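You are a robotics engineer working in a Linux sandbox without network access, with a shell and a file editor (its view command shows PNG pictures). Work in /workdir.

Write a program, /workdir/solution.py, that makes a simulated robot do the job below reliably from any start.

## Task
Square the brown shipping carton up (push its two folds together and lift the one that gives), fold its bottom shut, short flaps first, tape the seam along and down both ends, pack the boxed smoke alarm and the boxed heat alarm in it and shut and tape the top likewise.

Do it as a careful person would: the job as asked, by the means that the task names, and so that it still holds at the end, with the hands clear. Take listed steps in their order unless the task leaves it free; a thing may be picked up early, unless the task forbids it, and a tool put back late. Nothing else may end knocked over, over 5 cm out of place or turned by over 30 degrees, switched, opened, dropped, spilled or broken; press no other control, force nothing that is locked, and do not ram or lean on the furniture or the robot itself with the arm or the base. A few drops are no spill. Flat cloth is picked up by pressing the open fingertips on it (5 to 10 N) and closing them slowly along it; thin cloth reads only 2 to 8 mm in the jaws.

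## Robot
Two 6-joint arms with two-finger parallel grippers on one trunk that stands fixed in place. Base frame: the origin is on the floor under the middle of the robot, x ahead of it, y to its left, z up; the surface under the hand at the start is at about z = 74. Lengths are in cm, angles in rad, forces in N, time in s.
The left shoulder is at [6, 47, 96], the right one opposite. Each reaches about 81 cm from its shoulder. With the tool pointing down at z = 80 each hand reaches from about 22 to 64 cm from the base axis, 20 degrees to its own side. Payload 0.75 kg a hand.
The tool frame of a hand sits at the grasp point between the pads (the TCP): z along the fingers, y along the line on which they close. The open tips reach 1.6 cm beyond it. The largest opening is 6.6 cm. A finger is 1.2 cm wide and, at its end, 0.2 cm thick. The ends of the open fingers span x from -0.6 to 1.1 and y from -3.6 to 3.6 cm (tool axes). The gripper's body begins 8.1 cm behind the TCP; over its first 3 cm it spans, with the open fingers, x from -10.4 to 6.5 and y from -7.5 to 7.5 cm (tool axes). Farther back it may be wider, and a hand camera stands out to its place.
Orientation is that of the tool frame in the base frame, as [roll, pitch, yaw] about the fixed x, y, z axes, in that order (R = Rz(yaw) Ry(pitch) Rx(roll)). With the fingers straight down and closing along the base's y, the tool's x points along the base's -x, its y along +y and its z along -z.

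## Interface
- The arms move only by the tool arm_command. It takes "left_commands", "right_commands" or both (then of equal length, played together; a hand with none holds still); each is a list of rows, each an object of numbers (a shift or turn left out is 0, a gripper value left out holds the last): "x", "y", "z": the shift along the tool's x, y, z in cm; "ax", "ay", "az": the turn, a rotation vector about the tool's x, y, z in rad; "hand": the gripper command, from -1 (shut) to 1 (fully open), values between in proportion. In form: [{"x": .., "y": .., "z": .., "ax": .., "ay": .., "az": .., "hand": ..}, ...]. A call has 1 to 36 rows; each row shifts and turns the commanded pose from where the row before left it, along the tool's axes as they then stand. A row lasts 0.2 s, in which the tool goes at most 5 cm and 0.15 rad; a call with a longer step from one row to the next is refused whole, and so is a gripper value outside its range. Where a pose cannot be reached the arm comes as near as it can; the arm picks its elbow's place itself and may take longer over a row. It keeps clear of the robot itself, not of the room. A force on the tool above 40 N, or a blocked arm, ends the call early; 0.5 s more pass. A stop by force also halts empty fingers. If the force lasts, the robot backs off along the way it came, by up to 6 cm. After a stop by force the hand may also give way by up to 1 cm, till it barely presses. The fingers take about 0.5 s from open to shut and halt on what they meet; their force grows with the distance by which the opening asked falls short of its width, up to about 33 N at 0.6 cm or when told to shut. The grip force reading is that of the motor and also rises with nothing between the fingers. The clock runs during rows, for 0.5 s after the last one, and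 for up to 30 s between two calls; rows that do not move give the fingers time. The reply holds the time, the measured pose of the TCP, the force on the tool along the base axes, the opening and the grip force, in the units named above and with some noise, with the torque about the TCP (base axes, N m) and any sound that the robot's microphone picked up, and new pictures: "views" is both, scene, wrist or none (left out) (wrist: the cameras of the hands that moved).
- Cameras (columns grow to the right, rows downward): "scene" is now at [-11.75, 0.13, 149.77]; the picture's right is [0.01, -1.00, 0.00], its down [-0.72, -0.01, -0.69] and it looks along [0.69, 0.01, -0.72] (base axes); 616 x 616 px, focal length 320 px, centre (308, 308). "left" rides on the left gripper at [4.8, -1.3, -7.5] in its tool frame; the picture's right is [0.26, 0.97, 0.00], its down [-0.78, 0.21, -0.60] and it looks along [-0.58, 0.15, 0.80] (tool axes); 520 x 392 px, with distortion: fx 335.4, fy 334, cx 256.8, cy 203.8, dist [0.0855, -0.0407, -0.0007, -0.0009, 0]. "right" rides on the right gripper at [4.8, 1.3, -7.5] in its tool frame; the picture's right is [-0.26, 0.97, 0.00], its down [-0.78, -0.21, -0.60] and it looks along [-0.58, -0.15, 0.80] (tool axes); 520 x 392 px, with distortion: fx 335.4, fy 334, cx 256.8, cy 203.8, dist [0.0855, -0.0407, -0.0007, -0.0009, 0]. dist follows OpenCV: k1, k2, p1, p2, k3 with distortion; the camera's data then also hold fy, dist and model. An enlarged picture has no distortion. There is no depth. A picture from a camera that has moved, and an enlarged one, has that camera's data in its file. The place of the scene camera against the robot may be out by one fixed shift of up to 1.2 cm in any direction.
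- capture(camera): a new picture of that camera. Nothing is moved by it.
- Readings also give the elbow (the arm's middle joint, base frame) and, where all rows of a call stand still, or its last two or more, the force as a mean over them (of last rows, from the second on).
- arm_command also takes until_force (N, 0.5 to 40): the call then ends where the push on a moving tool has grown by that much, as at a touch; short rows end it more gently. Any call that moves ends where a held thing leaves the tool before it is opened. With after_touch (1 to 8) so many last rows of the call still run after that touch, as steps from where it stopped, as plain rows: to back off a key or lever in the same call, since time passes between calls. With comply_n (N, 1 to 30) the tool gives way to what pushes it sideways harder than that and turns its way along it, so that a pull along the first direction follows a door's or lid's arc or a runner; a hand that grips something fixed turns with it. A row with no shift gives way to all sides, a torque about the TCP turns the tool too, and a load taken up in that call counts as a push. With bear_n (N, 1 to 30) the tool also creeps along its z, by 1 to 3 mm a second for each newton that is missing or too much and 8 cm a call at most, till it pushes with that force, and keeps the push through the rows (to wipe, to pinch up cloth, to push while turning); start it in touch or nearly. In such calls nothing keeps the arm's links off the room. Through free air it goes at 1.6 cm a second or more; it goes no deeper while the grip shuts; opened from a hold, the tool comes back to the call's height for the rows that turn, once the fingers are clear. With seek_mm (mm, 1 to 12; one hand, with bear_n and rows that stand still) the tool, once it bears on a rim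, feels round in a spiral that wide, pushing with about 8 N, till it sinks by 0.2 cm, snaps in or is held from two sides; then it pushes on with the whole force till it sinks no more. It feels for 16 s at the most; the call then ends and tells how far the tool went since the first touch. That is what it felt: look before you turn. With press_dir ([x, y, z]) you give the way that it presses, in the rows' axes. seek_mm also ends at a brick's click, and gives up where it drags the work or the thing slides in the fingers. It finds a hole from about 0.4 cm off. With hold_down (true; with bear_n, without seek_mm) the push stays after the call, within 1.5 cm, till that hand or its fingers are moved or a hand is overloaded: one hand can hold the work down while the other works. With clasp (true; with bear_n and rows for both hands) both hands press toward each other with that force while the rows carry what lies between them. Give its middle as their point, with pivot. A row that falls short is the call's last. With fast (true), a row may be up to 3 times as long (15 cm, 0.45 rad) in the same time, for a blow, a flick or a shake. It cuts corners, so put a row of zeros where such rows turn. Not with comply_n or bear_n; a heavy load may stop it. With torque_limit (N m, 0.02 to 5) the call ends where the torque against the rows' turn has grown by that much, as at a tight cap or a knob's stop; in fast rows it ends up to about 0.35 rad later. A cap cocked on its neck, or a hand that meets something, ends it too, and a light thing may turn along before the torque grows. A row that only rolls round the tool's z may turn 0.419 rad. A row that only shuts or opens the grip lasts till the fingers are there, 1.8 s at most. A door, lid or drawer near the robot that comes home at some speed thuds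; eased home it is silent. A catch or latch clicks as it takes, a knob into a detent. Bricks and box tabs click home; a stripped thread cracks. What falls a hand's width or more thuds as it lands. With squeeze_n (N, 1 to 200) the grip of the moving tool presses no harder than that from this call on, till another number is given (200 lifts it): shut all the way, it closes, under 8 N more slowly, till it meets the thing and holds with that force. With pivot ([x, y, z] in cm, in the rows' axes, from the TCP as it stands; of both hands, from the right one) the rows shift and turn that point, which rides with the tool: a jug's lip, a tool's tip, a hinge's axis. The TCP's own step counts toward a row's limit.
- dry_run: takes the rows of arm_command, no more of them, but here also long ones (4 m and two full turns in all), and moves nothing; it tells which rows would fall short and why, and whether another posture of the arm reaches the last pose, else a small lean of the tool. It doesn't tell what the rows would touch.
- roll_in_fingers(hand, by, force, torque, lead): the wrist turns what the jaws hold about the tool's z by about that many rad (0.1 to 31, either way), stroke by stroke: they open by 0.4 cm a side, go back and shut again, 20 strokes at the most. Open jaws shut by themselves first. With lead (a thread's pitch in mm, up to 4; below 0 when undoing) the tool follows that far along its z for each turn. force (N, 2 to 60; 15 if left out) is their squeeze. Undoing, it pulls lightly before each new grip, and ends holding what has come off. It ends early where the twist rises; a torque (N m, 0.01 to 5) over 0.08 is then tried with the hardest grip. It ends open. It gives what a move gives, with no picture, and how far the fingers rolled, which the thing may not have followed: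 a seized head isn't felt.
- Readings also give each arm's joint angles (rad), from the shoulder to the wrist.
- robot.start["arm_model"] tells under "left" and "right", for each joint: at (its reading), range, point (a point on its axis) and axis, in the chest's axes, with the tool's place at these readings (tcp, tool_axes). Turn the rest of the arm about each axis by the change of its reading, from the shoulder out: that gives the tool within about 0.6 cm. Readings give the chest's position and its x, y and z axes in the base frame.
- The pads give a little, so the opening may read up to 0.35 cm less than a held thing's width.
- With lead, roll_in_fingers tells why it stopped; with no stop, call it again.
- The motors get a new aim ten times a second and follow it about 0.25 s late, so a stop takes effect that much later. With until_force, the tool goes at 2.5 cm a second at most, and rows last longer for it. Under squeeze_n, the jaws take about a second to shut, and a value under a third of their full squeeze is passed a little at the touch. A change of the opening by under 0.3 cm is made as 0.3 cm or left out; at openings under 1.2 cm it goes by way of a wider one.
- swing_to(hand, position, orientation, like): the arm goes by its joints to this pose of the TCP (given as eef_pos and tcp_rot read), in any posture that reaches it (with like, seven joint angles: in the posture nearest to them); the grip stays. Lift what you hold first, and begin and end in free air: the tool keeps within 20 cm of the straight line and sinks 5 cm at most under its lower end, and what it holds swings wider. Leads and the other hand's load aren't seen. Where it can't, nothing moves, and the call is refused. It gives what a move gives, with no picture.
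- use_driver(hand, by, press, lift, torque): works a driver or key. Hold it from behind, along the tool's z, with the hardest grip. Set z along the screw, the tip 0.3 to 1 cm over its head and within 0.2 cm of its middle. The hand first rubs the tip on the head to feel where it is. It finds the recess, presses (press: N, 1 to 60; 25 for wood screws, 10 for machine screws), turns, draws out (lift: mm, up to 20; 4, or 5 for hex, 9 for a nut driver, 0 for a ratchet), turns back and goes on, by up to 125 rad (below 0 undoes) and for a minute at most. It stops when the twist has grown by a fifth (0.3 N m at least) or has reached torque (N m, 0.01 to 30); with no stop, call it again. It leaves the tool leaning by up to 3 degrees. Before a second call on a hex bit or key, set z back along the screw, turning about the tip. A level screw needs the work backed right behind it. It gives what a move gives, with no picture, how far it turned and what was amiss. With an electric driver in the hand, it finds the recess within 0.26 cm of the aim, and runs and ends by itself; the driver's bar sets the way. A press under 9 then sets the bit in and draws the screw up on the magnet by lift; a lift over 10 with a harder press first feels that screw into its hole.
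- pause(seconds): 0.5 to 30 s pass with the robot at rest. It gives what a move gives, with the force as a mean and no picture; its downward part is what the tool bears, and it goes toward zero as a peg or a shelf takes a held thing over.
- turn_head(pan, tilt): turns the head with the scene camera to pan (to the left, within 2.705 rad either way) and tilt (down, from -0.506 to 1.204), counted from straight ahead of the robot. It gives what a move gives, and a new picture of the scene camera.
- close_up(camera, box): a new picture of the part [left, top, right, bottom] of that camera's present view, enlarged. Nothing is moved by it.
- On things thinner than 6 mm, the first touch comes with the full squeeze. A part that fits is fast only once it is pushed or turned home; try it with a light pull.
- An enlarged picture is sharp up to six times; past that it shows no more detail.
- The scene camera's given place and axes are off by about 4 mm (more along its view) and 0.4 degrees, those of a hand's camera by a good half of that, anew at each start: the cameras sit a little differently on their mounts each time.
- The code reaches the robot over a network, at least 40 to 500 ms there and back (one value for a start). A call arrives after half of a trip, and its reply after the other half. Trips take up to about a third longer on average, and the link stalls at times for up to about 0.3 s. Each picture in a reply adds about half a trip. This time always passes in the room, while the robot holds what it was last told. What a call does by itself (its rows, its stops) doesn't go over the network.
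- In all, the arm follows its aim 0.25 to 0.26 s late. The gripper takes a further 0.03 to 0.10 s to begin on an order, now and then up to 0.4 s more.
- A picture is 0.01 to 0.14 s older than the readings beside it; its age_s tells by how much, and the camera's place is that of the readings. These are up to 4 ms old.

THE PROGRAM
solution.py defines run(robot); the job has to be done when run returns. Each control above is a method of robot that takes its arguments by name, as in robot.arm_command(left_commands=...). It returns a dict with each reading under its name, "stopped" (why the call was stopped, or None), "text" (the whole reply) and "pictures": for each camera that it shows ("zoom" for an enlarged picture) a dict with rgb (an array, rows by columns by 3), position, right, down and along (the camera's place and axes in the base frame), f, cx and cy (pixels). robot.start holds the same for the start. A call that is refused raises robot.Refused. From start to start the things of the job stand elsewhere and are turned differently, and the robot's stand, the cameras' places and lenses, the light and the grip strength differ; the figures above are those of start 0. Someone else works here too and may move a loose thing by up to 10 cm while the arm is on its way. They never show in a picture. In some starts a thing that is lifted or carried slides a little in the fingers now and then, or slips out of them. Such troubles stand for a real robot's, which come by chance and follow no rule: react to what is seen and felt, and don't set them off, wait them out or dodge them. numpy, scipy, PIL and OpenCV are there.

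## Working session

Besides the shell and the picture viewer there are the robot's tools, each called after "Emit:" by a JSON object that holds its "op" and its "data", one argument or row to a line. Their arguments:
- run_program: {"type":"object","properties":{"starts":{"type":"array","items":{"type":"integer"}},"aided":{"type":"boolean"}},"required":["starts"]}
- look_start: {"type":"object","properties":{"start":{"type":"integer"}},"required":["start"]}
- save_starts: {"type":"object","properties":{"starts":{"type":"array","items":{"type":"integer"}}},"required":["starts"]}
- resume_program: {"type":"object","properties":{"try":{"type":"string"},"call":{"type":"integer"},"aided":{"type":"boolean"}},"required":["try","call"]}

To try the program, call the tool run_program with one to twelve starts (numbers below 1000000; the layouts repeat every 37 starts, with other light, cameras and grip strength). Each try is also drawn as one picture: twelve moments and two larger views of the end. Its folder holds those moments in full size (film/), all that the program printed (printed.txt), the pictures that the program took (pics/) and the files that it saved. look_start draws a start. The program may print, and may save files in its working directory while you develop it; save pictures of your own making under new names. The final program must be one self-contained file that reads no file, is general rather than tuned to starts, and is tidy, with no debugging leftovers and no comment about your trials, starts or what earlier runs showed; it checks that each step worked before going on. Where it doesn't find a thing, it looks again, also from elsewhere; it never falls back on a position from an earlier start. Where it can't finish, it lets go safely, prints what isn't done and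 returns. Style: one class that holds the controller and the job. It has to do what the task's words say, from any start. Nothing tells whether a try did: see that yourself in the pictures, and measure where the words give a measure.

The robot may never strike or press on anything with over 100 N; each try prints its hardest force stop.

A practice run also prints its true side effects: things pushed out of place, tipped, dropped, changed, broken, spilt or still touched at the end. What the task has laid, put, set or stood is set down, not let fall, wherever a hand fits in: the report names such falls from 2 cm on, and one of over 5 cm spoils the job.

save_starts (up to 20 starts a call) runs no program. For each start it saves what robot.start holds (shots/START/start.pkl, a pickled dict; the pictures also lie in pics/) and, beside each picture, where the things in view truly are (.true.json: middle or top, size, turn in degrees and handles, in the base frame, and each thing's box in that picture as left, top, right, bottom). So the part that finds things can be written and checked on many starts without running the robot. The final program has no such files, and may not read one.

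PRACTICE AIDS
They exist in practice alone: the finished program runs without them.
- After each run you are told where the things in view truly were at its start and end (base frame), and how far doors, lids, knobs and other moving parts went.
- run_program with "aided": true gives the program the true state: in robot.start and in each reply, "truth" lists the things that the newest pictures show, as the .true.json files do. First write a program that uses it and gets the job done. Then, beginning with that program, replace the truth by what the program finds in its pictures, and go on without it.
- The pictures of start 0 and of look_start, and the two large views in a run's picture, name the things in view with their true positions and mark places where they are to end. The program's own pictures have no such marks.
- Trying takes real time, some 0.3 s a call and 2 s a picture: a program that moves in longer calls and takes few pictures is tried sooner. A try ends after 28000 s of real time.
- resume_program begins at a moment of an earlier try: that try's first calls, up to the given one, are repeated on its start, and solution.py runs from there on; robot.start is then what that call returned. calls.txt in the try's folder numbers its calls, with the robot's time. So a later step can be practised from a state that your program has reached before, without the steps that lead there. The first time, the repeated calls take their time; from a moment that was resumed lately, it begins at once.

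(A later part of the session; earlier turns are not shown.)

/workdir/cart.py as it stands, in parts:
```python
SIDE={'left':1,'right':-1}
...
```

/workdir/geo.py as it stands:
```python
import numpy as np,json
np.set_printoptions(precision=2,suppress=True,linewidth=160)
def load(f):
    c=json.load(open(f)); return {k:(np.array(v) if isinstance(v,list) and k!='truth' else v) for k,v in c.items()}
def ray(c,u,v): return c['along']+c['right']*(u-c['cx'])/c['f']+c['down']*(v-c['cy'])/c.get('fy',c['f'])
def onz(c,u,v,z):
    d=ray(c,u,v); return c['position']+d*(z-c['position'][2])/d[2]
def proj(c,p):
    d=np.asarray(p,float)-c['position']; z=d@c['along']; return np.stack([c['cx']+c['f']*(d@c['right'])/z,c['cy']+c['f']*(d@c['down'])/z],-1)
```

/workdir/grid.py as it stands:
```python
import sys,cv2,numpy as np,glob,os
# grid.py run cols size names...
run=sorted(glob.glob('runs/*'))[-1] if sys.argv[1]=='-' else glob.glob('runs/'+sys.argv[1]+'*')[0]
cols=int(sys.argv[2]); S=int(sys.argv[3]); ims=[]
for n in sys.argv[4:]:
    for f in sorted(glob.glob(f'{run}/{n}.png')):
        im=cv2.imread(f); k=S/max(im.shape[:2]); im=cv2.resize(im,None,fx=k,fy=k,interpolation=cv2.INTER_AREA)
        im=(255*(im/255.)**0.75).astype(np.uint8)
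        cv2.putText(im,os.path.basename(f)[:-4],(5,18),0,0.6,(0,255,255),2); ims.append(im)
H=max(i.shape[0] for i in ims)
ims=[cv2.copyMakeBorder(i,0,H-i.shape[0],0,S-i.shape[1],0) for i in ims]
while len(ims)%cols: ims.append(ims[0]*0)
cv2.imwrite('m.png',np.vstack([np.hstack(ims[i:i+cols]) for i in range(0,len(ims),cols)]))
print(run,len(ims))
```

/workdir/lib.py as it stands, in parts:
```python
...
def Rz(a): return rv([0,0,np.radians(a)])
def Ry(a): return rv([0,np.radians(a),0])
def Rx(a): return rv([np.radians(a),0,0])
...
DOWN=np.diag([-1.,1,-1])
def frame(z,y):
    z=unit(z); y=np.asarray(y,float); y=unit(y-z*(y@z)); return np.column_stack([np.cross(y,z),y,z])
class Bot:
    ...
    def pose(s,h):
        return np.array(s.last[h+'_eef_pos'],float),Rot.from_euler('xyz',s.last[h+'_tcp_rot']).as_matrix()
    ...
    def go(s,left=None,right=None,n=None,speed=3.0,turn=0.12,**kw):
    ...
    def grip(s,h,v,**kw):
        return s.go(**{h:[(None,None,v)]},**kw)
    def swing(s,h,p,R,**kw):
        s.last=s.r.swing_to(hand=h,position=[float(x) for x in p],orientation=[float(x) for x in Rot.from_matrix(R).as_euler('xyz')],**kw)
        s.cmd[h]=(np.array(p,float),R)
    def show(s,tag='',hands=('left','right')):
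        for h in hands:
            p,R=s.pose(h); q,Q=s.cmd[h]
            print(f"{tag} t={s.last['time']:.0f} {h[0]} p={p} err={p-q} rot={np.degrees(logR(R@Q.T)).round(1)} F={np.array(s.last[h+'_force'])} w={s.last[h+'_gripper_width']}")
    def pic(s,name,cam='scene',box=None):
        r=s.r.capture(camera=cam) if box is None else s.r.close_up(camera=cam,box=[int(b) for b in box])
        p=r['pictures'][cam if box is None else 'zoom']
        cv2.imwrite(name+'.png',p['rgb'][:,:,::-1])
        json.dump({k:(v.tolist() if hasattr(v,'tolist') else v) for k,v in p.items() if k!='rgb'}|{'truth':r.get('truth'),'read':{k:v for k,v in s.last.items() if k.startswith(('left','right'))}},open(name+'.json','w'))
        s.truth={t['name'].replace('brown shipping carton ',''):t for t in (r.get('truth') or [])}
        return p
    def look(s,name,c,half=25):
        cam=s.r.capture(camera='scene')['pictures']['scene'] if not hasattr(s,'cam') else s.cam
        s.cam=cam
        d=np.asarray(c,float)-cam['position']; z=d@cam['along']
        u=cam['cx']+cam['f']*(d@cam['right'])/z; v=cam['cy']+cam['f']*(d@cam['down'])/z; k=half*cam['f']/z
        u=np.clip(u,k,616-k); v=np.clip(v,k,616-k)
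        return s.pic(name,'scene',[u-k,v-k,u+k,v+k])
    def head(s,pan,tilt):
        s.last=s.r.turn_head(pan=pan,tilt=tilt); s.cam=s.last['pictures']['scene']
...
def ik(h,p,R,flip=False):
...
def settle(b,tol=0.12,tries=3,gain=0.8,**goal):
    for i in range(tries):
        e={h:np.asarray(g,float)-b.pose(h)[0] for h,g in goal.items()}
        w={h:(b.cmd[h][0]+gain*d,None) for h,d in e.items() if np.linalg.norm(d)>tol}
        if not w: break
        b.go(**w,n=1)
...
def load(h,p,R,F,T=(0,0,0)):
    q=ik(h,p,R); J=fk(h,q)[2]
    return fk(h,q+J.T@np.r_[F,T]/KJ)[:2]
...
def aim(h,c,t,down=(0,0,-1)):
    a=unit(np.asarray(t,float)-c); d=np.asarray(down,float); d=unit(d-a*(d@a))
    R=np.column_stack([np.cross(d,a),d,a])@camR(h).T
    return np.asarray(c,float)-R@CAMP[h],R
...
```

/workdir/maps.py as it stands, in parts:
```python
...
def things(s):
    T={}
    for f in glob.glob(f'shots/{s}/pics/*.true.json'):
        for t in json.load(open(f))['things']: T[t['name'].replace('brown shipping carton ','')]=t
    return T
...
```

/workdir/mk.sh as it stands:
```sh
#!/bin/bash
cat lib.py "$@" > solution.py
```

```bash
cd /workdir && python3 -c "
import pickle,json
s=pickle.load(open('shots/15/start.pkl','rb'))
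print([k for k in s])
print({k:(v if k!='rgb' else v.shape) for k,v in s['pictures']['scene'].items()})
print({k:(v if k!='rgb' else v.shape) for k,v in s['pictures']['left'].items()})
import glob
for f in sorted(glob.glob('shots/15/pics/*scene*.true.json')):
    for t in json.load(open(f))['things']: print(t)
"; ls runs | tail -3; ls runs/$(ls runs | tail -1); nproc; free -g
```

```text
['stopped', 'text', 'time', 'left_eef_pos', 'left_tcp_rot', 'left_force', 'left_ft_torque', 'left_gripper_width', 'left_grasp_force', 'left_joint angles', 'left_elbow', 'right_eef_pos', 'right_tcp_rot', 'right_force', 'right_ft_torque', 'right_gripper_width', 'right_grasp_force', 'right_joint angles', 'right_elbow', 'chest position', 'chest axes', 'head pan, tilt', 'pictures', 'arm_model']
{'position': array([-11.48,   0.18, 150.22]), 'right': array([ 0.0193, -0.9998,  0.    ]), 'down': array([-0.6867, -0.0132, -0.7269]), 'along': array([ 0.7267,  0.014 , -0.6868]), 'f': 312.6, 'cx': 308.0, 'cy': 308.0, 'age_s': 0.036, 'rgb': (616, 616, 3)}
{'position': array([ 28.46,  70.  , 107.88]), 'right': array([-0.2576,  0.9662, -0.0149]), 'down': array([0.7875, 0.2188, 0.5762]), 'along': array([ 0.56  ,  0.1367, -0.8172]), 'f': 335.4, 'cx': 256.8, 'cy': 203.8, 'fy': 334.0, 'dist': array([ 0.0855, -0.0407, -0.0007, -0.0009,  0.    ]), 'model': 'radial', 'age_s': 0.017, 'rgb': (392, 520, 3)}
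{'name': 'brown shipping carton', 'centre': [42.2, -13.6, 74.2], 'size': [24.0, 12.6, 0.4], 'yaw': -95.0, 'tilt': 0, 'foot_top_z': [74.0, 74.3]}
{'name': 'boxed smoke alarm', 'centre': [35.0, 18.5, 79.2], 'size': [10.4, 5.2, 10.4], 'yaw': -89.0, 'tilt': 0, 'foot_top_z': [74.0, 84.4], 'box': [219, 361, 267, 400]}
{'name': 'brown shipping carton inside', 'top': [36.5, -13.0, 82.8], 'size': [22.8, 15.8], 'yaw': -95.0}
{'name': 'boxed heat alarm', 'centre': [52.0, 17.8, 79.2], 'size': [10.4, 5.2, 10.4], 'yaw': -13.0, 'tilt': 0, 'foot_top_z': [74.0, 84.4], 'box': [239, 308, 271, 358]}
{'name': 'brown shipping carton left bottom flap', 'centre': [32.3, -9.1, 74.9], 'handles': [[28.6, -11.5, 75.0]], 'moves': 'turns', 'axis': [-0.09, -0.99, 0.03], 'pivot': [36.6, -9.5, 74.9], 'now': 0.0, 'shut_open': [90.0, 0.0], 'box': [316, 383, 380, 418]}
{'name': 'brown shipping carton front bottom flap', 'centre': [31.6, -12.5, 74.2], 'handles': [[28.5, -8.3, 74.2]], 'moves': 'turns', 'axis': [0.09, 1.0, 0.0], 'pivot': [35.9, -13.0, 74.2], 'now': 0.0, 'shut_open': [90.0, 0.0], 'box': [316, 391, 408, 424]}
{'name': 'brown shipping carton left wall', 'centre': [42.5, -10.1, 74.9], 'moves': 'turns', 'axis': [-1.0, 0.09, 0.0], 'pivot': [41.7, -18.5, 75.0], 'now': 2.0, 'shut_open': [90.0, 0.0], 'box': [317, 350, 380, 388]}
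{'name': 'brown shipping carton back bottom flap', 'centre': [30.0, -29.5, 75.2], 'handles': [[26.2, -33.0, 75.2]], 'moves': 'turns', 'axis': [-0.09, -1.0, 0.0], 'pivot': [34.3, -29.9, 75.2], 'now': 0.0, 'shut_open': [90.0, 0.0], 'box': [381, 389, 480, 429]}
{'name': 'brown shipping carton back wall', 'centre': [40.6, -30.5, 75.2], 'moves': 'turns', 'axis': [-1.0, 0.09, 0.0], 'pivot': [39.4, -42.4, 75.0], 'now': 178.0, 'shut_open': [90.0, 0.0], 'box': [377, 353, 472, 399]}
{'name': 'brown shipping carton left top flap', 'centre': [52.7, -11.0, 74.9], 'handles': [[56.2, -11.4, 74.9]], 'moves': 'turns', 'axis': [0.09, 0.99, -0.03], 'pivot': [48.4, -10.6, 74.9], 'now': 0.0, 'shut_open': [90.0, 0.0], 'box': [322, 330, 377, 354]}
{'name': 'brown shipping carton front top flap', 'centre': [52.8, -14.6, 74.2], 'handles': [[56.2, -14.9, 74.2]], 'moves': 'turns', 'axis': [-0.09, -1.0, 0.0], 'pivot': [48.5, -14.2, 74.2], 'now': 0.0, 'shut_open': [90.0, 0.0], 'box': [376, 334, 379, 353]}
{'name': 'brown shipping carton back top flap', 'centre': [51.2, -31.5, 75.2], 'handles': [[54.6, -31.8, 75.2]], 'moves': 'turns', 'axis': [0.09, 1.0, 0.0], 'pivot': [46.9, -31.1, 75.2], 'now': 0.0, 'shut_open': [90.0, 0.0], 'box': [377, 332, 459, 359]}
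049_start15
049_start52
050_start15
calls.txt
d.json
film
film.png
pics
printed.txt
solution.py
2
               total        used        free      shared  buff/cache   available
Mem:               3           0           3           0           0           3
Swap:              0           0           0
```

View /workdir/start0/pics/000_scene.png

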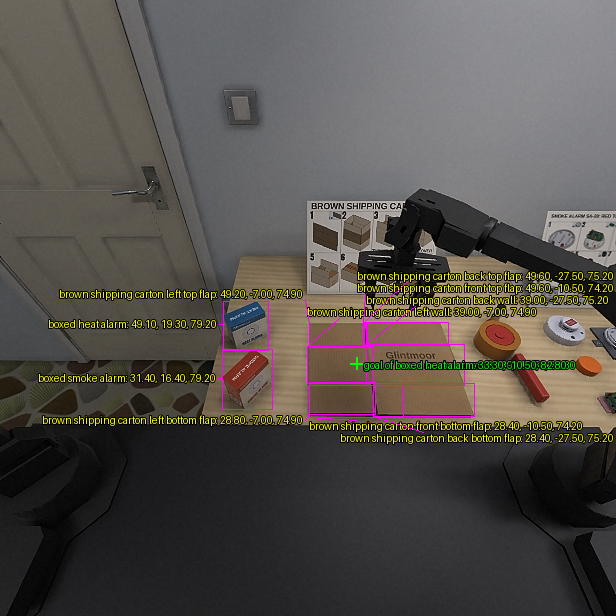

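```bash
cd /workdir && python3 - <<'E'
import cv2,glob,numpy as np
fs=['runs/020_start15/g00.png','runs/020_start15/g51.png','runs/037_start15/g00.png','runs/037_start15/g7.png','runs/043_start15/g4.png','runs/046_start15/g4.png']
ims=[]
for f in fs:
    im=cv2.imread(f)
    if im is None: print('no',f, glob.glob(f.rsplit('/',1)[0]+'/*.png')); continue
    print(f,im.shape); ims.append(cv2.resize(im,(500,500),interpolation=cv2.INTER_AREA))
while len(ims)%3: ims.append(ims[0]*0)
cv2.imwrite('m.png',np.vstack([np.hstack(ims[i:i+3]) for i in range(0,len(ims),3)]))
E
ls runs/050_start15/film
```

```text
runs/020_start15/g00.png (616, 616, 3)
runs/020_start15/g51.png (616, 616, 3)
runs/037_start15/g00.png (616, 616, 3)
runs/037_start15/g7.png (616, 616, 3)
runs/043_start15/g4.png (616, 616, 3)
no runs/046_start15/g4.png ['runs/046_start15/g3.png', 'runs/046_start15/g0.png', 'runs/046_start15/g2.png', 'runs/046_start15/g1.png', 'runs/046_start15/film.png']
00_0s.png
01_15s.png
02_35s.png
03_56s.png
04_68s.png
05_88s.png
06_111s.png
07_130s.png
08_149s.png
09_178s.png
10_199s.png
11_219s.png[ WARN:0@0.073] global loadsave.cpp:275 findDecoder imread_('runs/046_start15/g4.png'): can't open/read file: check file path/integrity
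```

View /workdir/m.png

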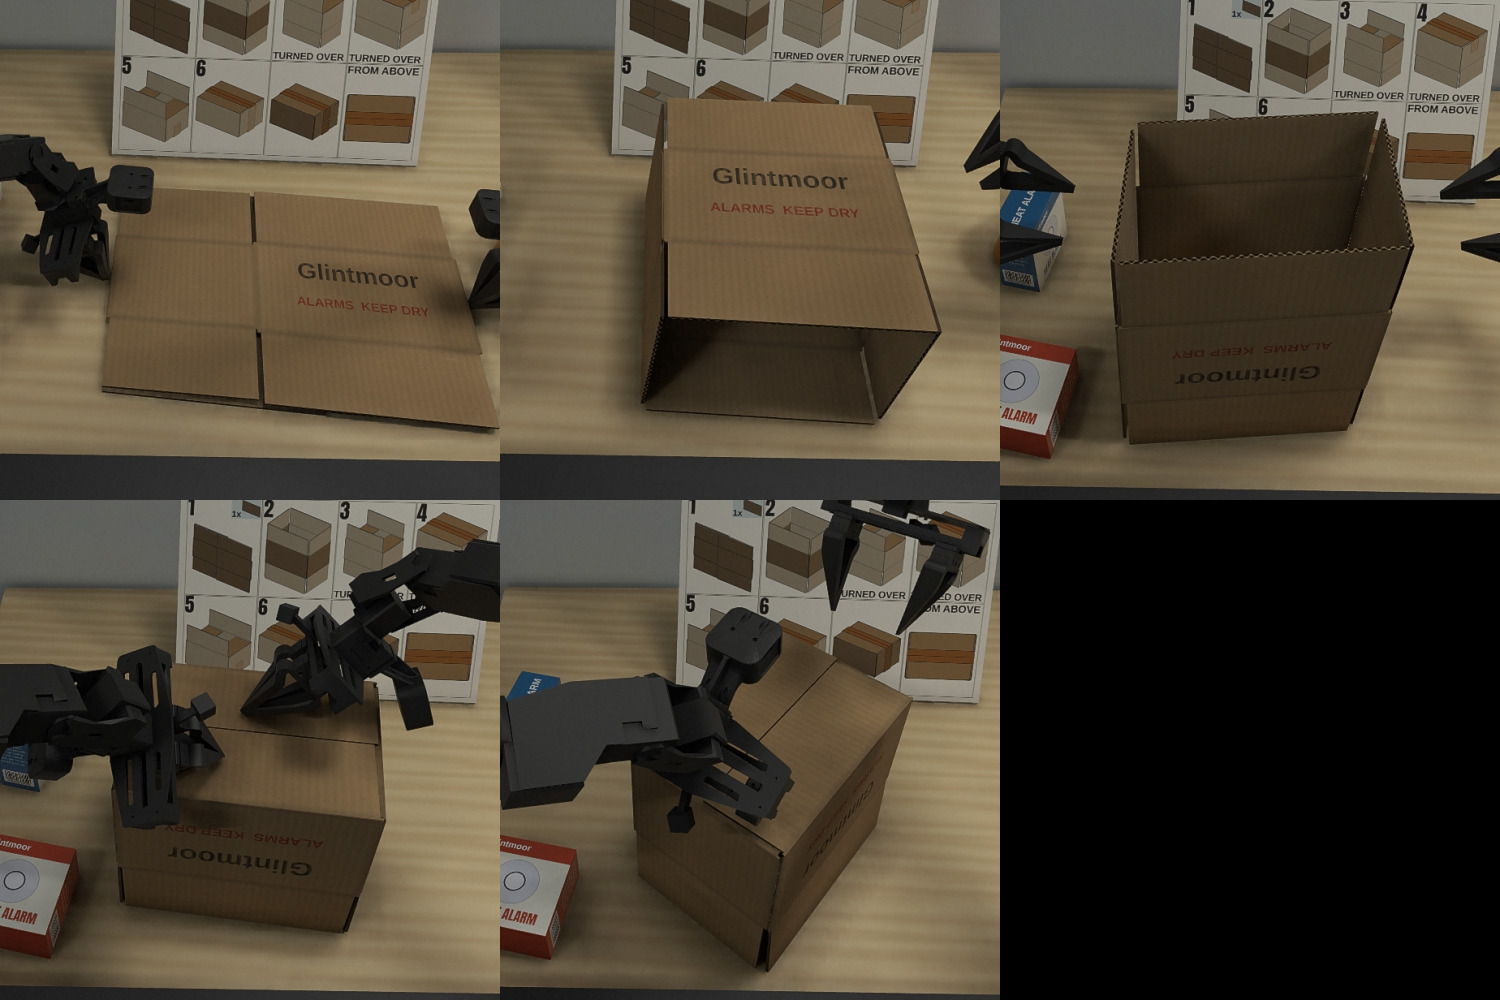

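```bash
cd /workdir && cat > e24.py <<'E'
def run(robot):
    b=Bot(robot)
    b.swing('right',[25,-50,115],DOWN); b.swing('left',[25,50,115],DOWN)
    b.head(0,1.2); b.pic('d0'); b.head(0,.95); b.pic('d1')
    k=0
    for h,s in SIDE.items():
        for t,az,pos in((20,0,[38,-8,92]),(45,0,[38,-8,90]),(45,-30,[38,-8,100]),(35,30,[40,-10,88])):
            if h=='left' and t==20: pos=[38,2,92]
            R=Rz(s*az)@Rx(-s*t)@Rz(-s*90)@DOWN; p=np.array(pos,float)-[0,-s*0,0]
            q=ik(h,p,R)
            if q is None: print('no',h,t); continue
            b.swing(h,p+[0,0,8],R,like=[float(x) for x in np.insert(ik(h,p+[0,0,8],R),2,0)]); b.go(**{h:(p,R)})
            b.pic('c%d'%k,h); b.look('s%d'%k,b.pose(h)[0],9); k+=1
        b.go(**{h:(p+[0,0,12],R)}); b.swing(h,[25,s*50,115],DOWN)
    R=Rz(-89)@Ry(-10)@DOWN; g=np.array([35,18.5,82.5])
    b.swing('left',g+[0,0,10],R); b.go(left=(g+[0,0,5.5],R)); settle(b,left=g+[0,0,4.5]); b.pic('b0','left'); b.look('b1',g,10)
    b.go(left=(b.cmd['left'][0]-[0,0,4.5],R),speed=1); b.show('at',['left']); b.grip('left',-1); b.show('g',['left']); b.pic('b2','left'); print(b.truth.get('boxed smoke alarm'))
    b.go(left=(g+[0,0,20],R)); b.look('b3',g+[0,0,15],12); b.show('up',['left']); print(b.truth.get('boxed smoke alarm'))
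    t=np.array([3,8,102.]); b.go(left=(t,R)); b.head(0,1.2); b.pic('b4')
    b.go(left=(t-[0,0,12],R),speed=.6,until_force=6); b.show('down',['left']); b.pic('b5'); print(b.truth.get('boxed smoke alarm'))
    b.grip('left',1); b.go(left=(t+[0,0,5],R)); b.swing('left',[25,50,115],DOWN); b.pic('b6'); print(b.truth.get('boxed smoke alarm'))
E
./mk.sh cart.py e24.py
```

```text
(no output)
```

Emit:
{"op": "run_program", "data": {
  "starts": [15],
  "aided": true
}}

```text
start 15: the program ran to its end; ended at 82 s after 58 calls; force stops 0; side effects: sh smoke is still touched; picture: runs/051_start15/film.png
truly, at the start (base frame, cm): brown shipping carton middle [42.2, -13.6, 74.2], turned -95.0 degrees; boxed smoke alarm middle [35.0, 18.5, 79.2], turned -89.0 degrees; brown shipping carton inside top [36.5, -13.0, 82.8], turned -95.0 degrees; boxed heat alarm middle [52.0, 17.8, 79.2], turned -13.0 degrees; brown shipping carton left bottom flap middle [32.3, -9.1, 74.9], turned to 0.0 degrees (shut 90.0, open 0.0); brown shipping carton front bottom flap middle [31.6, -12.5, 74.2], turned to 0.0 degrees (shut 90.0, open 0.0); brown shipping carton left wall middle [42.5, -10.1, 74.9], turned to 2.0 degrees (shut 90.0, open 0.0); brown shipping carton back bottom flap middle [30.0, -29.5, 75.2], turned to 0.0 degrees (shut 90.0, open 0.0); brown shipping carton back wall middle [40.6, -30.5, 75.2], turned to 178.0 degrees (shut 90.0, open 0.0); brown shipping carton left top flap middle [52.7, -11.0, 74.9], turned to 0.0 degrees (shut 90.0, open 0.0); brown shipping carton front top flap middle [52.8, -14.6, 74.2], turned to 0.0 degrees (shut 90.0, open 0.0); brown shipping carton back top flap middle [51.2, -31.5, 75.2], turned to 0.0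 degrees (shut 90.0, open 0.0)
truly, at the end (base frame, cm): brown shipping carton middle [42.2, -13.6, 74.2], turned -95.0 degrees; boxed smoke alarm middle [3.9, 8.4, 88.5], turned -88.0 degrees; brown shipping carton inside top [36.5, -13.0, 82.8], turned -95.0 degrees; boxed heat alarm middle [52.0, 17.8, 79.2], turned -13.0 degrees; red tape gun middle [42.4, -53.8, 76.9], turned 5.0 degrees; brown shipping carton right bottom flap middle [30.0, -33.0, 74.5], turned to -0.0 degrees (shut 90.0, open 0.0); brown shipping carton back bottom flap middle [30.0, -29.5, 75.2], turned to 0.0 degrees (shut 90.0, open 0.0)
truly, parts that move: brown shipping carton left bottom flap turns from 90 (shut) to 0 (open) degrees: 0 at the start, 0 to 0 on the way, 0 at the end; brown shipping carton front bottom flap turns from 90 (shut) to 0 (open) degrees: 0 at the start, 0 to 0 on the way, 0 at the end; brown shipping carton left wall turns from 90 (shut) to 0 (open) degrees: 2 at the start, 2 to 2 on the way, 2 at the end; brown shipping carton back bottom flap turns from 90 (shut) to 0 (open) degrees: 0 at the start, 0 to 0 on the way, 0 at the end; brown shipping carton back wall turns from 90 (shut) to 0 (open) degrees: 178 at the start, 178 to 178 on the way, 178 at the end; brown shipping carton left top flap turns from 90 (shut) to 0 (open) degrees: 0 at the start, 0 to 0 on the way, 0 at the end; brown shipping carton front top flap turns from 90 (shut) to 0 (open) degrees: 0 at the start, 0 to 0 on the way, 0 at the end; brown shipping carton back top flap turns from 90 (shut) to 0 (open) degrees: 0 at the start, 0 to 0 on the way, 0 at the end
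no left 45
at t=58 l p=[34.97 18.53 82.53] err=[-0.04  0.26 -0.15] rot=[0.6 0.3 0.3] F=[ 0.8 -1.   4.3] w=6.6
g t=59 l p=[34.98 18.52 82.49] err=[-0.03  0.25 -0.19] rot=[0.3 0.3 0. ] F=[0.  1.1 5.5] w=4.96
{'name': 'boxed smoke alarm', 'centre': [35.0, 18.5, 79.2], 'size': [10.4, 5.2, 10.4], 'yaw': -89.0, 'tilt': 0, 'foot_top_z': [74.0, 84.4]}
up t=62 l p=[ 34.77  18.54 100.7 ] err=[-0.23  0.04 -1.8 ] rot=[ 1.5  1.8 -0.2] F=[ 1.5 -2.4 -7.1] w=4.96
{'name': 'boxed smoke alarm', 'centre': [34.9, 18.9, 97.5], 'size': [10.4, 5.2, 10.4], 'yaw': -89.0, 'tilt': 2, 'foot_top_z': [92.1, 102.9]}
  STOP stopped in row 19 (left hand): the force on the tool changed by as much as was asked; the 
down t=74 l p=[ 3.13  8.06 91.5 ] err=[0. 0. 0.] rot=[0. 0. 0.] F=[ 0.1 -0.9  0.9] w=4.96
{'name': 'boxed smoke alarm', 'centre': [3.8, 8.3, 88.5], 'size': [10.4, 5.2, 10.4], 'yaw': -88.0, 'tilt': 2, 'foot_top_z': [83.2, 93.8]}
{'name': 'boxed smoke alarm', 'centre': [3.9, 8.4, 88.5], 'size': [10.4, 5.2, 10.4], 'yaw': -88.0, 'tilt': 0, 'foot_top_z': [83.3, 93.7]}
```

```bash
cd /workdir && python3 grid.py - 4 400 d0 d1 b0 b6 c0 c2 c4 s0 s2 s4 b1 b4
```

```text
runs/051_start15 12
```

View /workdir/m.png

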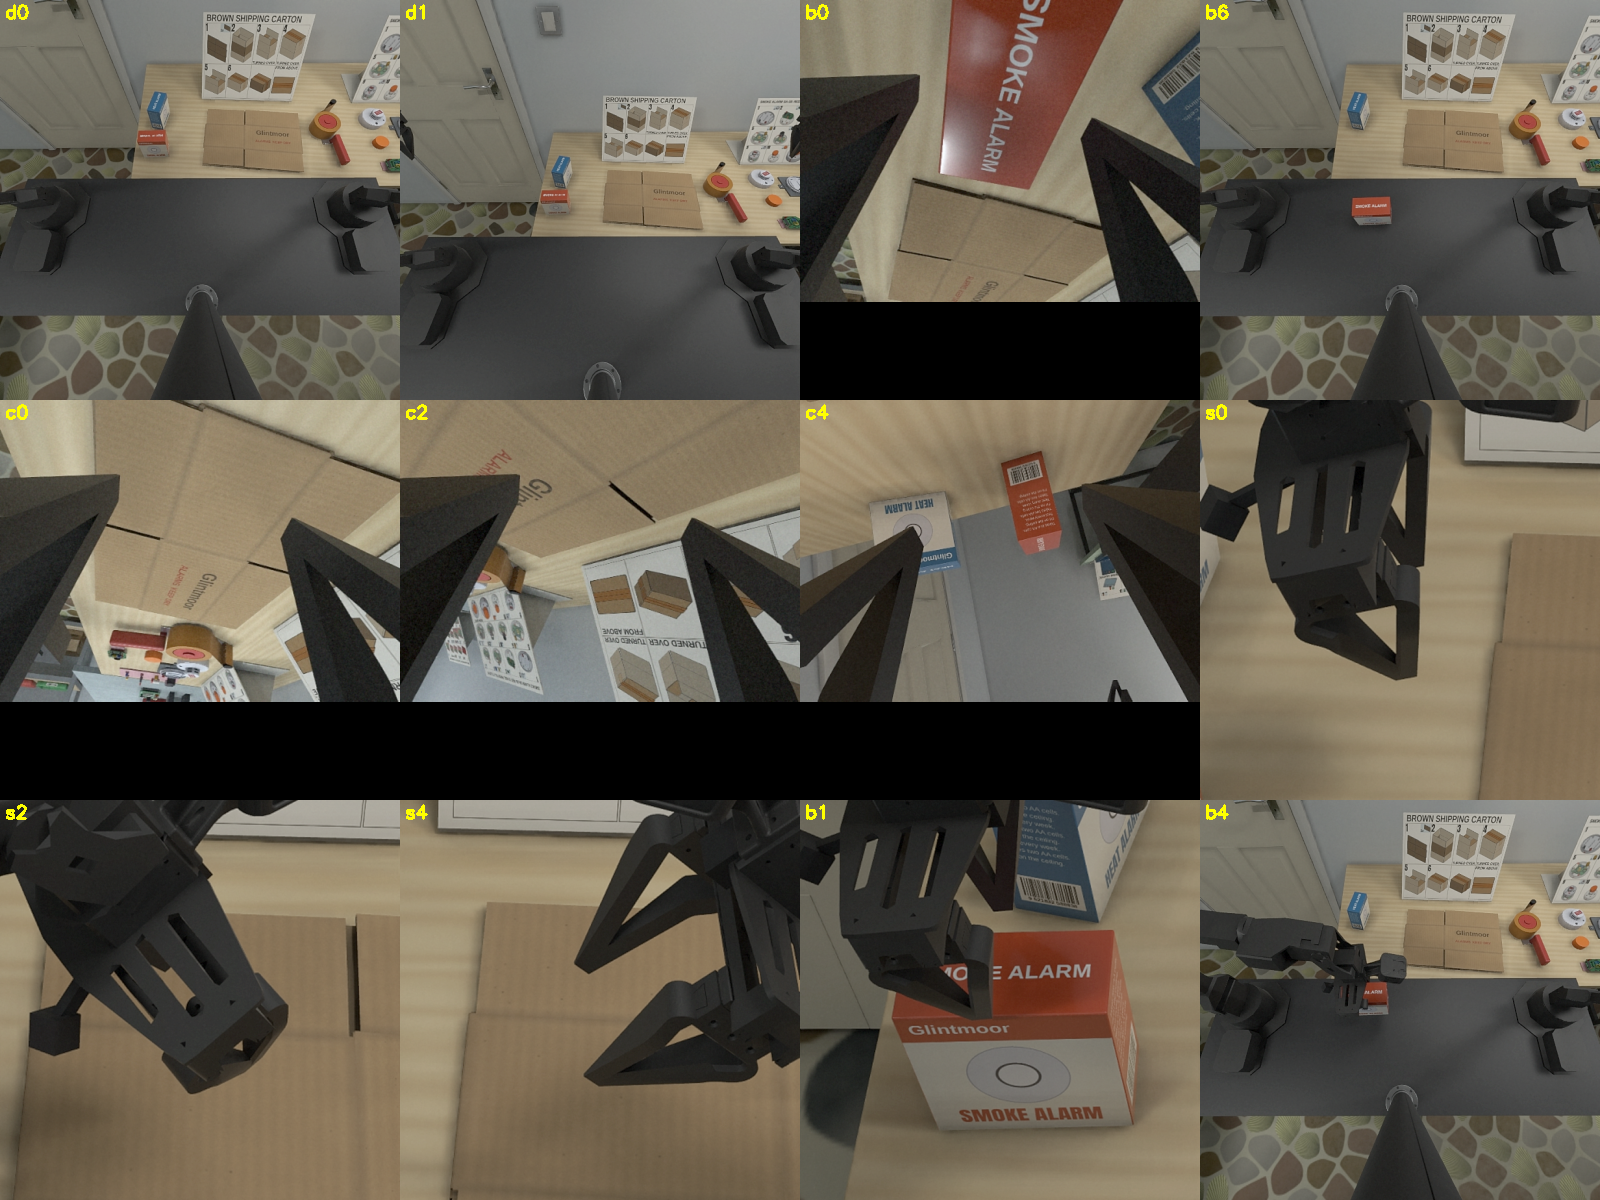

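```bash
cd /workdir
mkdir -p src && cat > src/a_head.py <<'E'
"""Erects a flat shipping carton, tapes its bottom, packs two boxed alarms and tapes its top.

Lengths are in cm, forces in N and angles in degrees, except for joint angles (rad).
A carton's frame has y along the seam, z up, and its origin in the middle of the
opening that faces up, level with the hinges of the short flaps.
"""
from typing import NamedTuple, Optional

import cv2
import numpy as np
from scipy.spatial.transform import Rotation

SIDE = {"left": 1, "right": -1}
OTHER = {"left": "right", "right": "left"}
UP = np.array([0.0, 0.0, 1.0])
DOWN = np.diag([-1.0, 1.0, -1.0])  # fingers down, closing along y


class Trouble(Exception):
    """A step of the job did not work."""


def vec(*values):
    return np.array(values, float)


def unit(v):
    return v / np.linalg.norm(v)


def turn(rotvec):
    return Rotation.from_rotvec(rotvec).as_matrix()


def rotvec(rot):
    return Rotation.from_matrix(rot).as_rotvec()


def rx(angle):
    return turn([np.radians(angle), 0, 0])


def ry(angle):
    return turn([0, np.radians(angle), 0])


def rz(angle):
    return turn([0, 0, np.radians(angle)])


def sin(angle):
    return np.sin(np.radians(angle))


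def cos(angle):
    return np.cos(np.radians(angle))


def wrap(angle, period=360):
    return (angle + period / 2) % period - period / 2


class Place(NamedTuple):
    """An upright frame."""
    origin: np.ndarray
    yaw: float

    @property
    def rot(self):
        return rz(self.yaw)

    def at(self, x, y, z):
        return self.origin + self.rot @ vec(x, y, z)

    def local(self, point):
        return (point - self.origin) @ self.rot

    def raised(self, height):
        return Place(self.origin + height * UP, self.yaw)

    def toward(self, other, share):
        return Place(self.origin + share * (other.origin - self.origin),
                     self.yaw + share * (other.yaw - self.yaw))

    def distance(self, other):
        return np.linalg.norm((other.origin - self.origin)[:2])


# ---------------------------------------------------------------------------- the arms

SHOULDER = {"left": vec(6, 47, 96), "right": vec(6, -47, 96)}
JOINT_SIGN = {"left": vec(-1, 1, 1, -1, 1, -1), "right": np.ones(6)}
JOINT_LOW = vec(-3.054, -1.815, 0.035, -3.054, 0.1, -3.054)  # the wrist bends one way only
JOINT_HIGH = vec(3.054, 1.221, 3.106, 3.054, 2.199, 3.054)
UPPER_ARM, FOREARM, HAND = vec(5.96, 0, 30), 30.0, 19.98
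STIFFNESS = vec(74, 270, 280, 74, 160, 11)  # N m / rad
FRICTION = vec(2.8, 0.6, 7.1, 3.8, 4.5, 2.6) / 1000  # rad by which a moving joint trails
SHOULDER_FRICTION = 0.029  # more of it, per metre that the hand reaches out
SAG = 9.2  # weight of the hand that the controller does not make up for
OPEN = 6.6


def forward(hand, q):
    """TCP position, tool axes and Jacobian (m, rad) at the joint angles q."""
    upper = turn([0, 0, q[0]]) @ turn([0, q[1], 0])
    lower = upper @ turn([0, q[2], 0])
    rolled = lower @ turn([0, 0, q[3]])
    rot = rolled @ turn([0, q[4], 0]) @ turn([0, 0, q[5]])
    elbow = SHOULDER[hand] + upper @ UPPER_ARM
    wrist = elbow + FOREARM * lower[:, 2]
    tcp = wrist + HAND * rot[:, 2]
    axes = np.array([UP, upper[:, 1], upper[:, 1], lower[:, 2], rolled[:, 1], rot[:, 2]])
    pivots = np.array([SHOULDER[hand]] * 2 + [elbow] + [wrist] * 3)
    return tcp, rot, np.vstack([np.cross(axes, tcp - pivots).T / 100, axes.T])


def inverse(hand, pos, rot):
    """Joint angles for a pose; out of reach, the arm is stretched toward it."""
    wrist = pos - HAND * rot[:, 2] - SHOULDER[hand]
    upper, offset = np.linalg.norm(UPPER_ARM), np.arctan2(UPPER_ARM[0], UPPER_ARM[2])
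    bend = np.arccos(np.clip((wrist @ wrist - upper ** 2 - FOREARM ** 2) / (2 * upper * FOREARM), -1, 1))
    waist = np.arctan2(wrist[1], wrist[0])
    shoulder = (np.arctan2(np.hypot(*wrist[:2]), wrist[2]) - offset
                - np.arctan2(FOREARM * np.sin(bend), upper + FOREARM * np.cos(bend)))
    rest = (turn([0, 0, waist]) @ turn([0, shoulder + bend + offset, 0])).T @ rot
    return vec(waist, shoulder, bend + offset, np.arctan2(rest[1, 2], rest[0, 2]),
               np.arccos(np.clip(rest[2, 2], -1, 1)), np.arctan2(rest[2, 1], -rest[2, 0]))


class Aim(NamedTuple):
    """A pose of the TCP, the opening, and the force and torque (N m) to exert there."""
    pos: np.ndarray
    rot: np.ndarray
    jaw: Optional[float] = None
    wrench: np.ndarray = np.zeros(6)

    @classmethod
    def touching(cls, point, rot, tip, jaw=None, force=(0, 0, 0)):
        """Puts the tool's point `tip` at `point` and pushes there with `force`."""
        lever = rot @ tip
        return cls(point - lever, rot, jaw, np.r_[force, np.cross(lever, force) / 100])

    def shifted(self, shift):
        return self._replace(pos=self.pos + shift)

    def slack(self):
        return self._replace(wrench=np.zeros(6))

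    def toward(self, other, share):
        return Aim(self.pos + share * (other.pos - self.pos),
                   self.rot @ turn(share * rotvec(self.rot.T @ other.rot)), other.jaw,
                   self.wrench + share * (other.wrench - self.wrench))


def joint_margin(hand, aims):
    """How far (rad) the arm keeps from its limits and from being stretched along these aims."""
    q = np.array([inverse(hand, aim.pos, aim.rot) for aim in aims])
    if len(q) > 1 and np.abs(np.diff(q, axis=0)).max() > np.pi:
        return -1.0
    return min((q - JOINT_LOW).min(), (JOINT_HIGH - q).min(), q[:, 2].min() - 0.3)


def hand_outline(jaw):
    """Points on the outside of the gripper, in its tool frame."""
    points = []
    for share in np.linspace(0, 1, 5):
        half, thick, z = 0.6 + 2.3 * share, 0.2 + 2.5 * share, 1.6 - 6.2 * share
        points += [(x * half, y * (jaw / 2 + t), z) for x in (-1, 1) for y in (-1, 1) for t in (0, thick)]
    for xs, ys, zs in (((-2, 2), (-7.5, -4, 0, 4, 7.5), (-7.3, -9.8)), ((2, 6.3), (-2.5, 2.5), (-6.8, -9)),
                       ((-11.5, -8, -4), (-2.7, 2.7), (-9.7, -13.8)), ((-4, 3), (-3.5, 3.5), (-16, -23))):
        points += [(x, y, z) for x in xs for y in ys for z in zs]
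    return np.array(points, float)


def leaning(hand, lean, roll=0, forward_lean=0):
    """Tool axes that lean toward the hand's own side; at roll 0 they close along x, camera below."""
    side = SIDE[hand]
    return ry(forward_lean) @ rx(-side * lean) @ rz(-side * (90 + roll)) @ DOWN

E
cat > k1.py <<'E'
exec(open('src/a_head.py').read())
from maps import things
np.set_printoptions(precision=2,suppress=True,linewidth=170)
def low(a,jaw=6.6): P=a.pos+hand_outline(jaw)@a.rot.T; return P[:,2].min(),P[:,0].min()
print('clasp: pitch range (deg about y), wrist side tilt g, roll')
for name,c0,c1 in(('stand',vec(38,-10,83),vec(38,-8,89)),('lay',vec(38,-8,89),vec(38,-8,83)),('up',vec(38,-8,83),vec(38,-8,83))):
  for g in(0,15,25):
    for roll in(0,180):
      for r0,r1 in((-90,0),(0,90),(90,0),(0,-90),(-90,90),(90,-90)):
        res=[]
        for h in SIDE:
            s=SIDE[h]
            A=lambda c,r:Aim.touching(c+vec(0,s*12.35,0),ry(r)@leaning(h,90-g,roll),vec(0,0,1.6))
            path=[A(c0,r0)]+[A(vec(38,-8,94),r) for r in np.linspace(r0,r1,13)]+[A(c1,r1)]
            res+=[joint_margin(h,path),low(path[0])[0],low(path[-1])[0]]
        if name=='stand' and min(res[0],res[3])>0.05: print(name,g,roll,r0,r1,np.array(res))
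print('boxes')
for n in range(37):
    T=things(n); out=[]
    for nm in('boxed smoke alarm','boxed heat alarm'):
        if nm not in T: out.append('missing'); continue
        t=T[nm]; best=None
        for flip in(0,180):
          for lean in range(-60,61,10):
            for sl in(-15,-8,0,8,15):
              R=rz(t['yaw']+flip)@rx(sl)@ry(lean)@DOWN
              g=vec(*t['centre'])+[0,0,3.2]
              m=joint_margin('left',[Aim(g,R),Aim(g+[0,0,5],R)])
              c=abs(lean)+4*abs(sl)
              if m>0.15 and(best is None or c<best[0]): best=(c,flip,lean,sl)
        out.append((t['centre'][:2],t['yaw'],best and best[1:]))
    a,b=[T[k]['centre'] for k in('boxed smoke alarm','boxed heat alarm')] if 'missing' not in out else ([0,0],[0,0])
    if any(o=='missing' or o[2] is None or o[2][1] or o[2][2] for o in out) or np.hypot(a[0]-b[0],a[1]-b[1])<14: print(n,out,round(np.hypot(a[0]-b[0],a[1]-b[1]),1))
E
python3 k1.py
```

```text
clasp: pitch range (deg about y), wrist side tilt g, roll
stand 0 0 0 90 [ 0.27 76.7  81.5   0.12 76.7  81.5 ]
stand 0 0 90 0 [ 0.33 75.5  82.7   0.26 75.5  82.7 ]
stand 0 180 -90 0 [ 0.33 75.5  77.5   0.41 75.5  77.5 ]
stand 0 180 0 90 [ 0.33 71.5  81.5   0.41 71.5  81.5 ]
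stand 0 180 90 0 [ 0.33 75.5  77.5   0.41 75.5  77.5 ]
stand 0 180 0 -90 [ 0.33 71.5  81.5   0.41 71.5  81.5 ]
stand 0 180 -90 90 [ 0.33 75.5  81.5   0.41 75.5  81.5 ]
stand 0 180 90 -90 [ 0.33 75.5  81.5   0.41 75.5  81.5 ]
stand 15 0 0 90 [ 0.41 79.09 81.5   0.26 79.09 81.5 ]
stand 15 0 90 0 [ 0.25 75.5  85.09  0.35 75.5  85.09]
stand 15 180 -90 0 [ 0.38 75.5  80.82  0.43 75.5  80.82]
stand 15 180 0 90 [ 0.44 74.82 81.5   0.53 74.82 81.5 ]
stand 15 180 90 0 [ 0.25 75.5  80.82  0.35 75.5  80.82]
stand 15 180 0 -90 [ 0.49 74.82 81.5   0.6  74.82 81.5 ]
stand 15 180 -90 90 [ 0.38 75.5  81.5   0.43 75.5  81.5 ]
stand 15 180 90 -90 [ 0.25 75.5  81.5   0.35 75.5  81.5 ]
stand 25 0 0 90 [ 0.36 80.84 81.5   0.39 80.84 81.5 ]
stand 25 0 90 0 [ 0.18 75.5  86.84  0.3  75.5  86.84]
stand 25 180 -90 0 [ 0.23 75.5  83.35  0.43 75.5  83.35]
stand 25 180 0 90 [ 0.36 77.35 81.5   0.46 77.35 81.5 ]
stand 25 180 90 0 [ 0.18 75.5  83.35  0.3  75.5  83.35]
stand 25 180 0 -90 [ 0.28 77.35 81.5   0.58 77.35 81.5 ]
stand 25 180 -90 90 [ 0.23 75.5  81.5   0.43 75.5  81.5 ]
stand 25 180 90 -90 [ 0.18 75.5  81.5   0.3  75.5  81.5 ]
boxes
2 [([37.1, 12.1], 104.0, (0, 0, 0)), ([48.4, 7.0], 112.0, (0, 0, 0))] 12.4
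3 [([28.8, 9.6], -124.0, (0, 0, 0)), ([42.1, 13.9], -58.0, (0, 0, 0))] 14.0
5 [([30.8, 4.6], 70.0, (0, 0, 0)), ([48.6, 4.4], 162.0, (0, 10, 0))] 17.8
7 [([32.0, 12.8], -106.0, (0, 0, 0)), ([59.5, 14.0], -62.0, (0, -20, 0))] 27.5
8 [([37.8, 15.8], 49.0, (0, 0, 0)), ([59.3, 13.3], 152.0, (180, -20, 0))] 21.6
11 [([34.7, 11.5], 169.0, (0, 0, 0)), ([53.6, 9.1], 33.0, (0, -30, 0))] 19.1
14 [([47.3, -0.1], 152.0, (0, 20, 0)), ([54.2, 11.0], 1.0, (0, -10, 0))] 13.1
17 [([39.9, 11.8], 75.0, (0, 0, 0)), ([52.1, 14.0], -132.0, (0, 0, 0))] 12.4
18 [([48.3, 14.7], -145.0, (0, 0, 0)), ([48.6, 25.2], 161.0, (180, 0, 0))] 10.5
19 [([38.1, 12.5], 178.0, (0, 0, 0)), ([60.7, 11.9], 23.0, (0, -30, -8))] 22.6
20 [([39.4, 6.1], 48.0, (0, 0, 0)), ([57.9, 4.8], 152.0, (0, 30, 0))] 18.5
23 [([34.6, 9.2], 108.0, (0, 0, 0)), ([55.4, 6.4], -167.0, (0, 30, 0))] 21.0
24 [([37.6, 9.0], -17.0, (0, 0, 0)), ([60.8, 3.9], 156.0, (0, 40, 0))] 23.8
27 [([35.4, 9.4], 143.0, (0, 0, 0)), ([50.2, 5.0], -54.0, (0, -10, 0))] 15.4
29 [([38.9, -0.7], -50.0, (0, 0, 0)), ([51.5, -4.8], 87.0, (0, 40, -15))] 13.3
30 [([32.8, 5.4], 35.0, (0, 0, 0)), ([43.5, 8.8], 91.0, (0, 0, 0))] 11.2
34 [([36.0, 7.2], 104.0, (0, 0, 0)), ([47.0, 4.3], -91.0, (0, -10, 0))] 11.4
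36 [([34.7, 19.5], 150.0, (0, 0, 0)), ([57.3, 16.9], 160.0, (180, -10, 0))] 22.7
```

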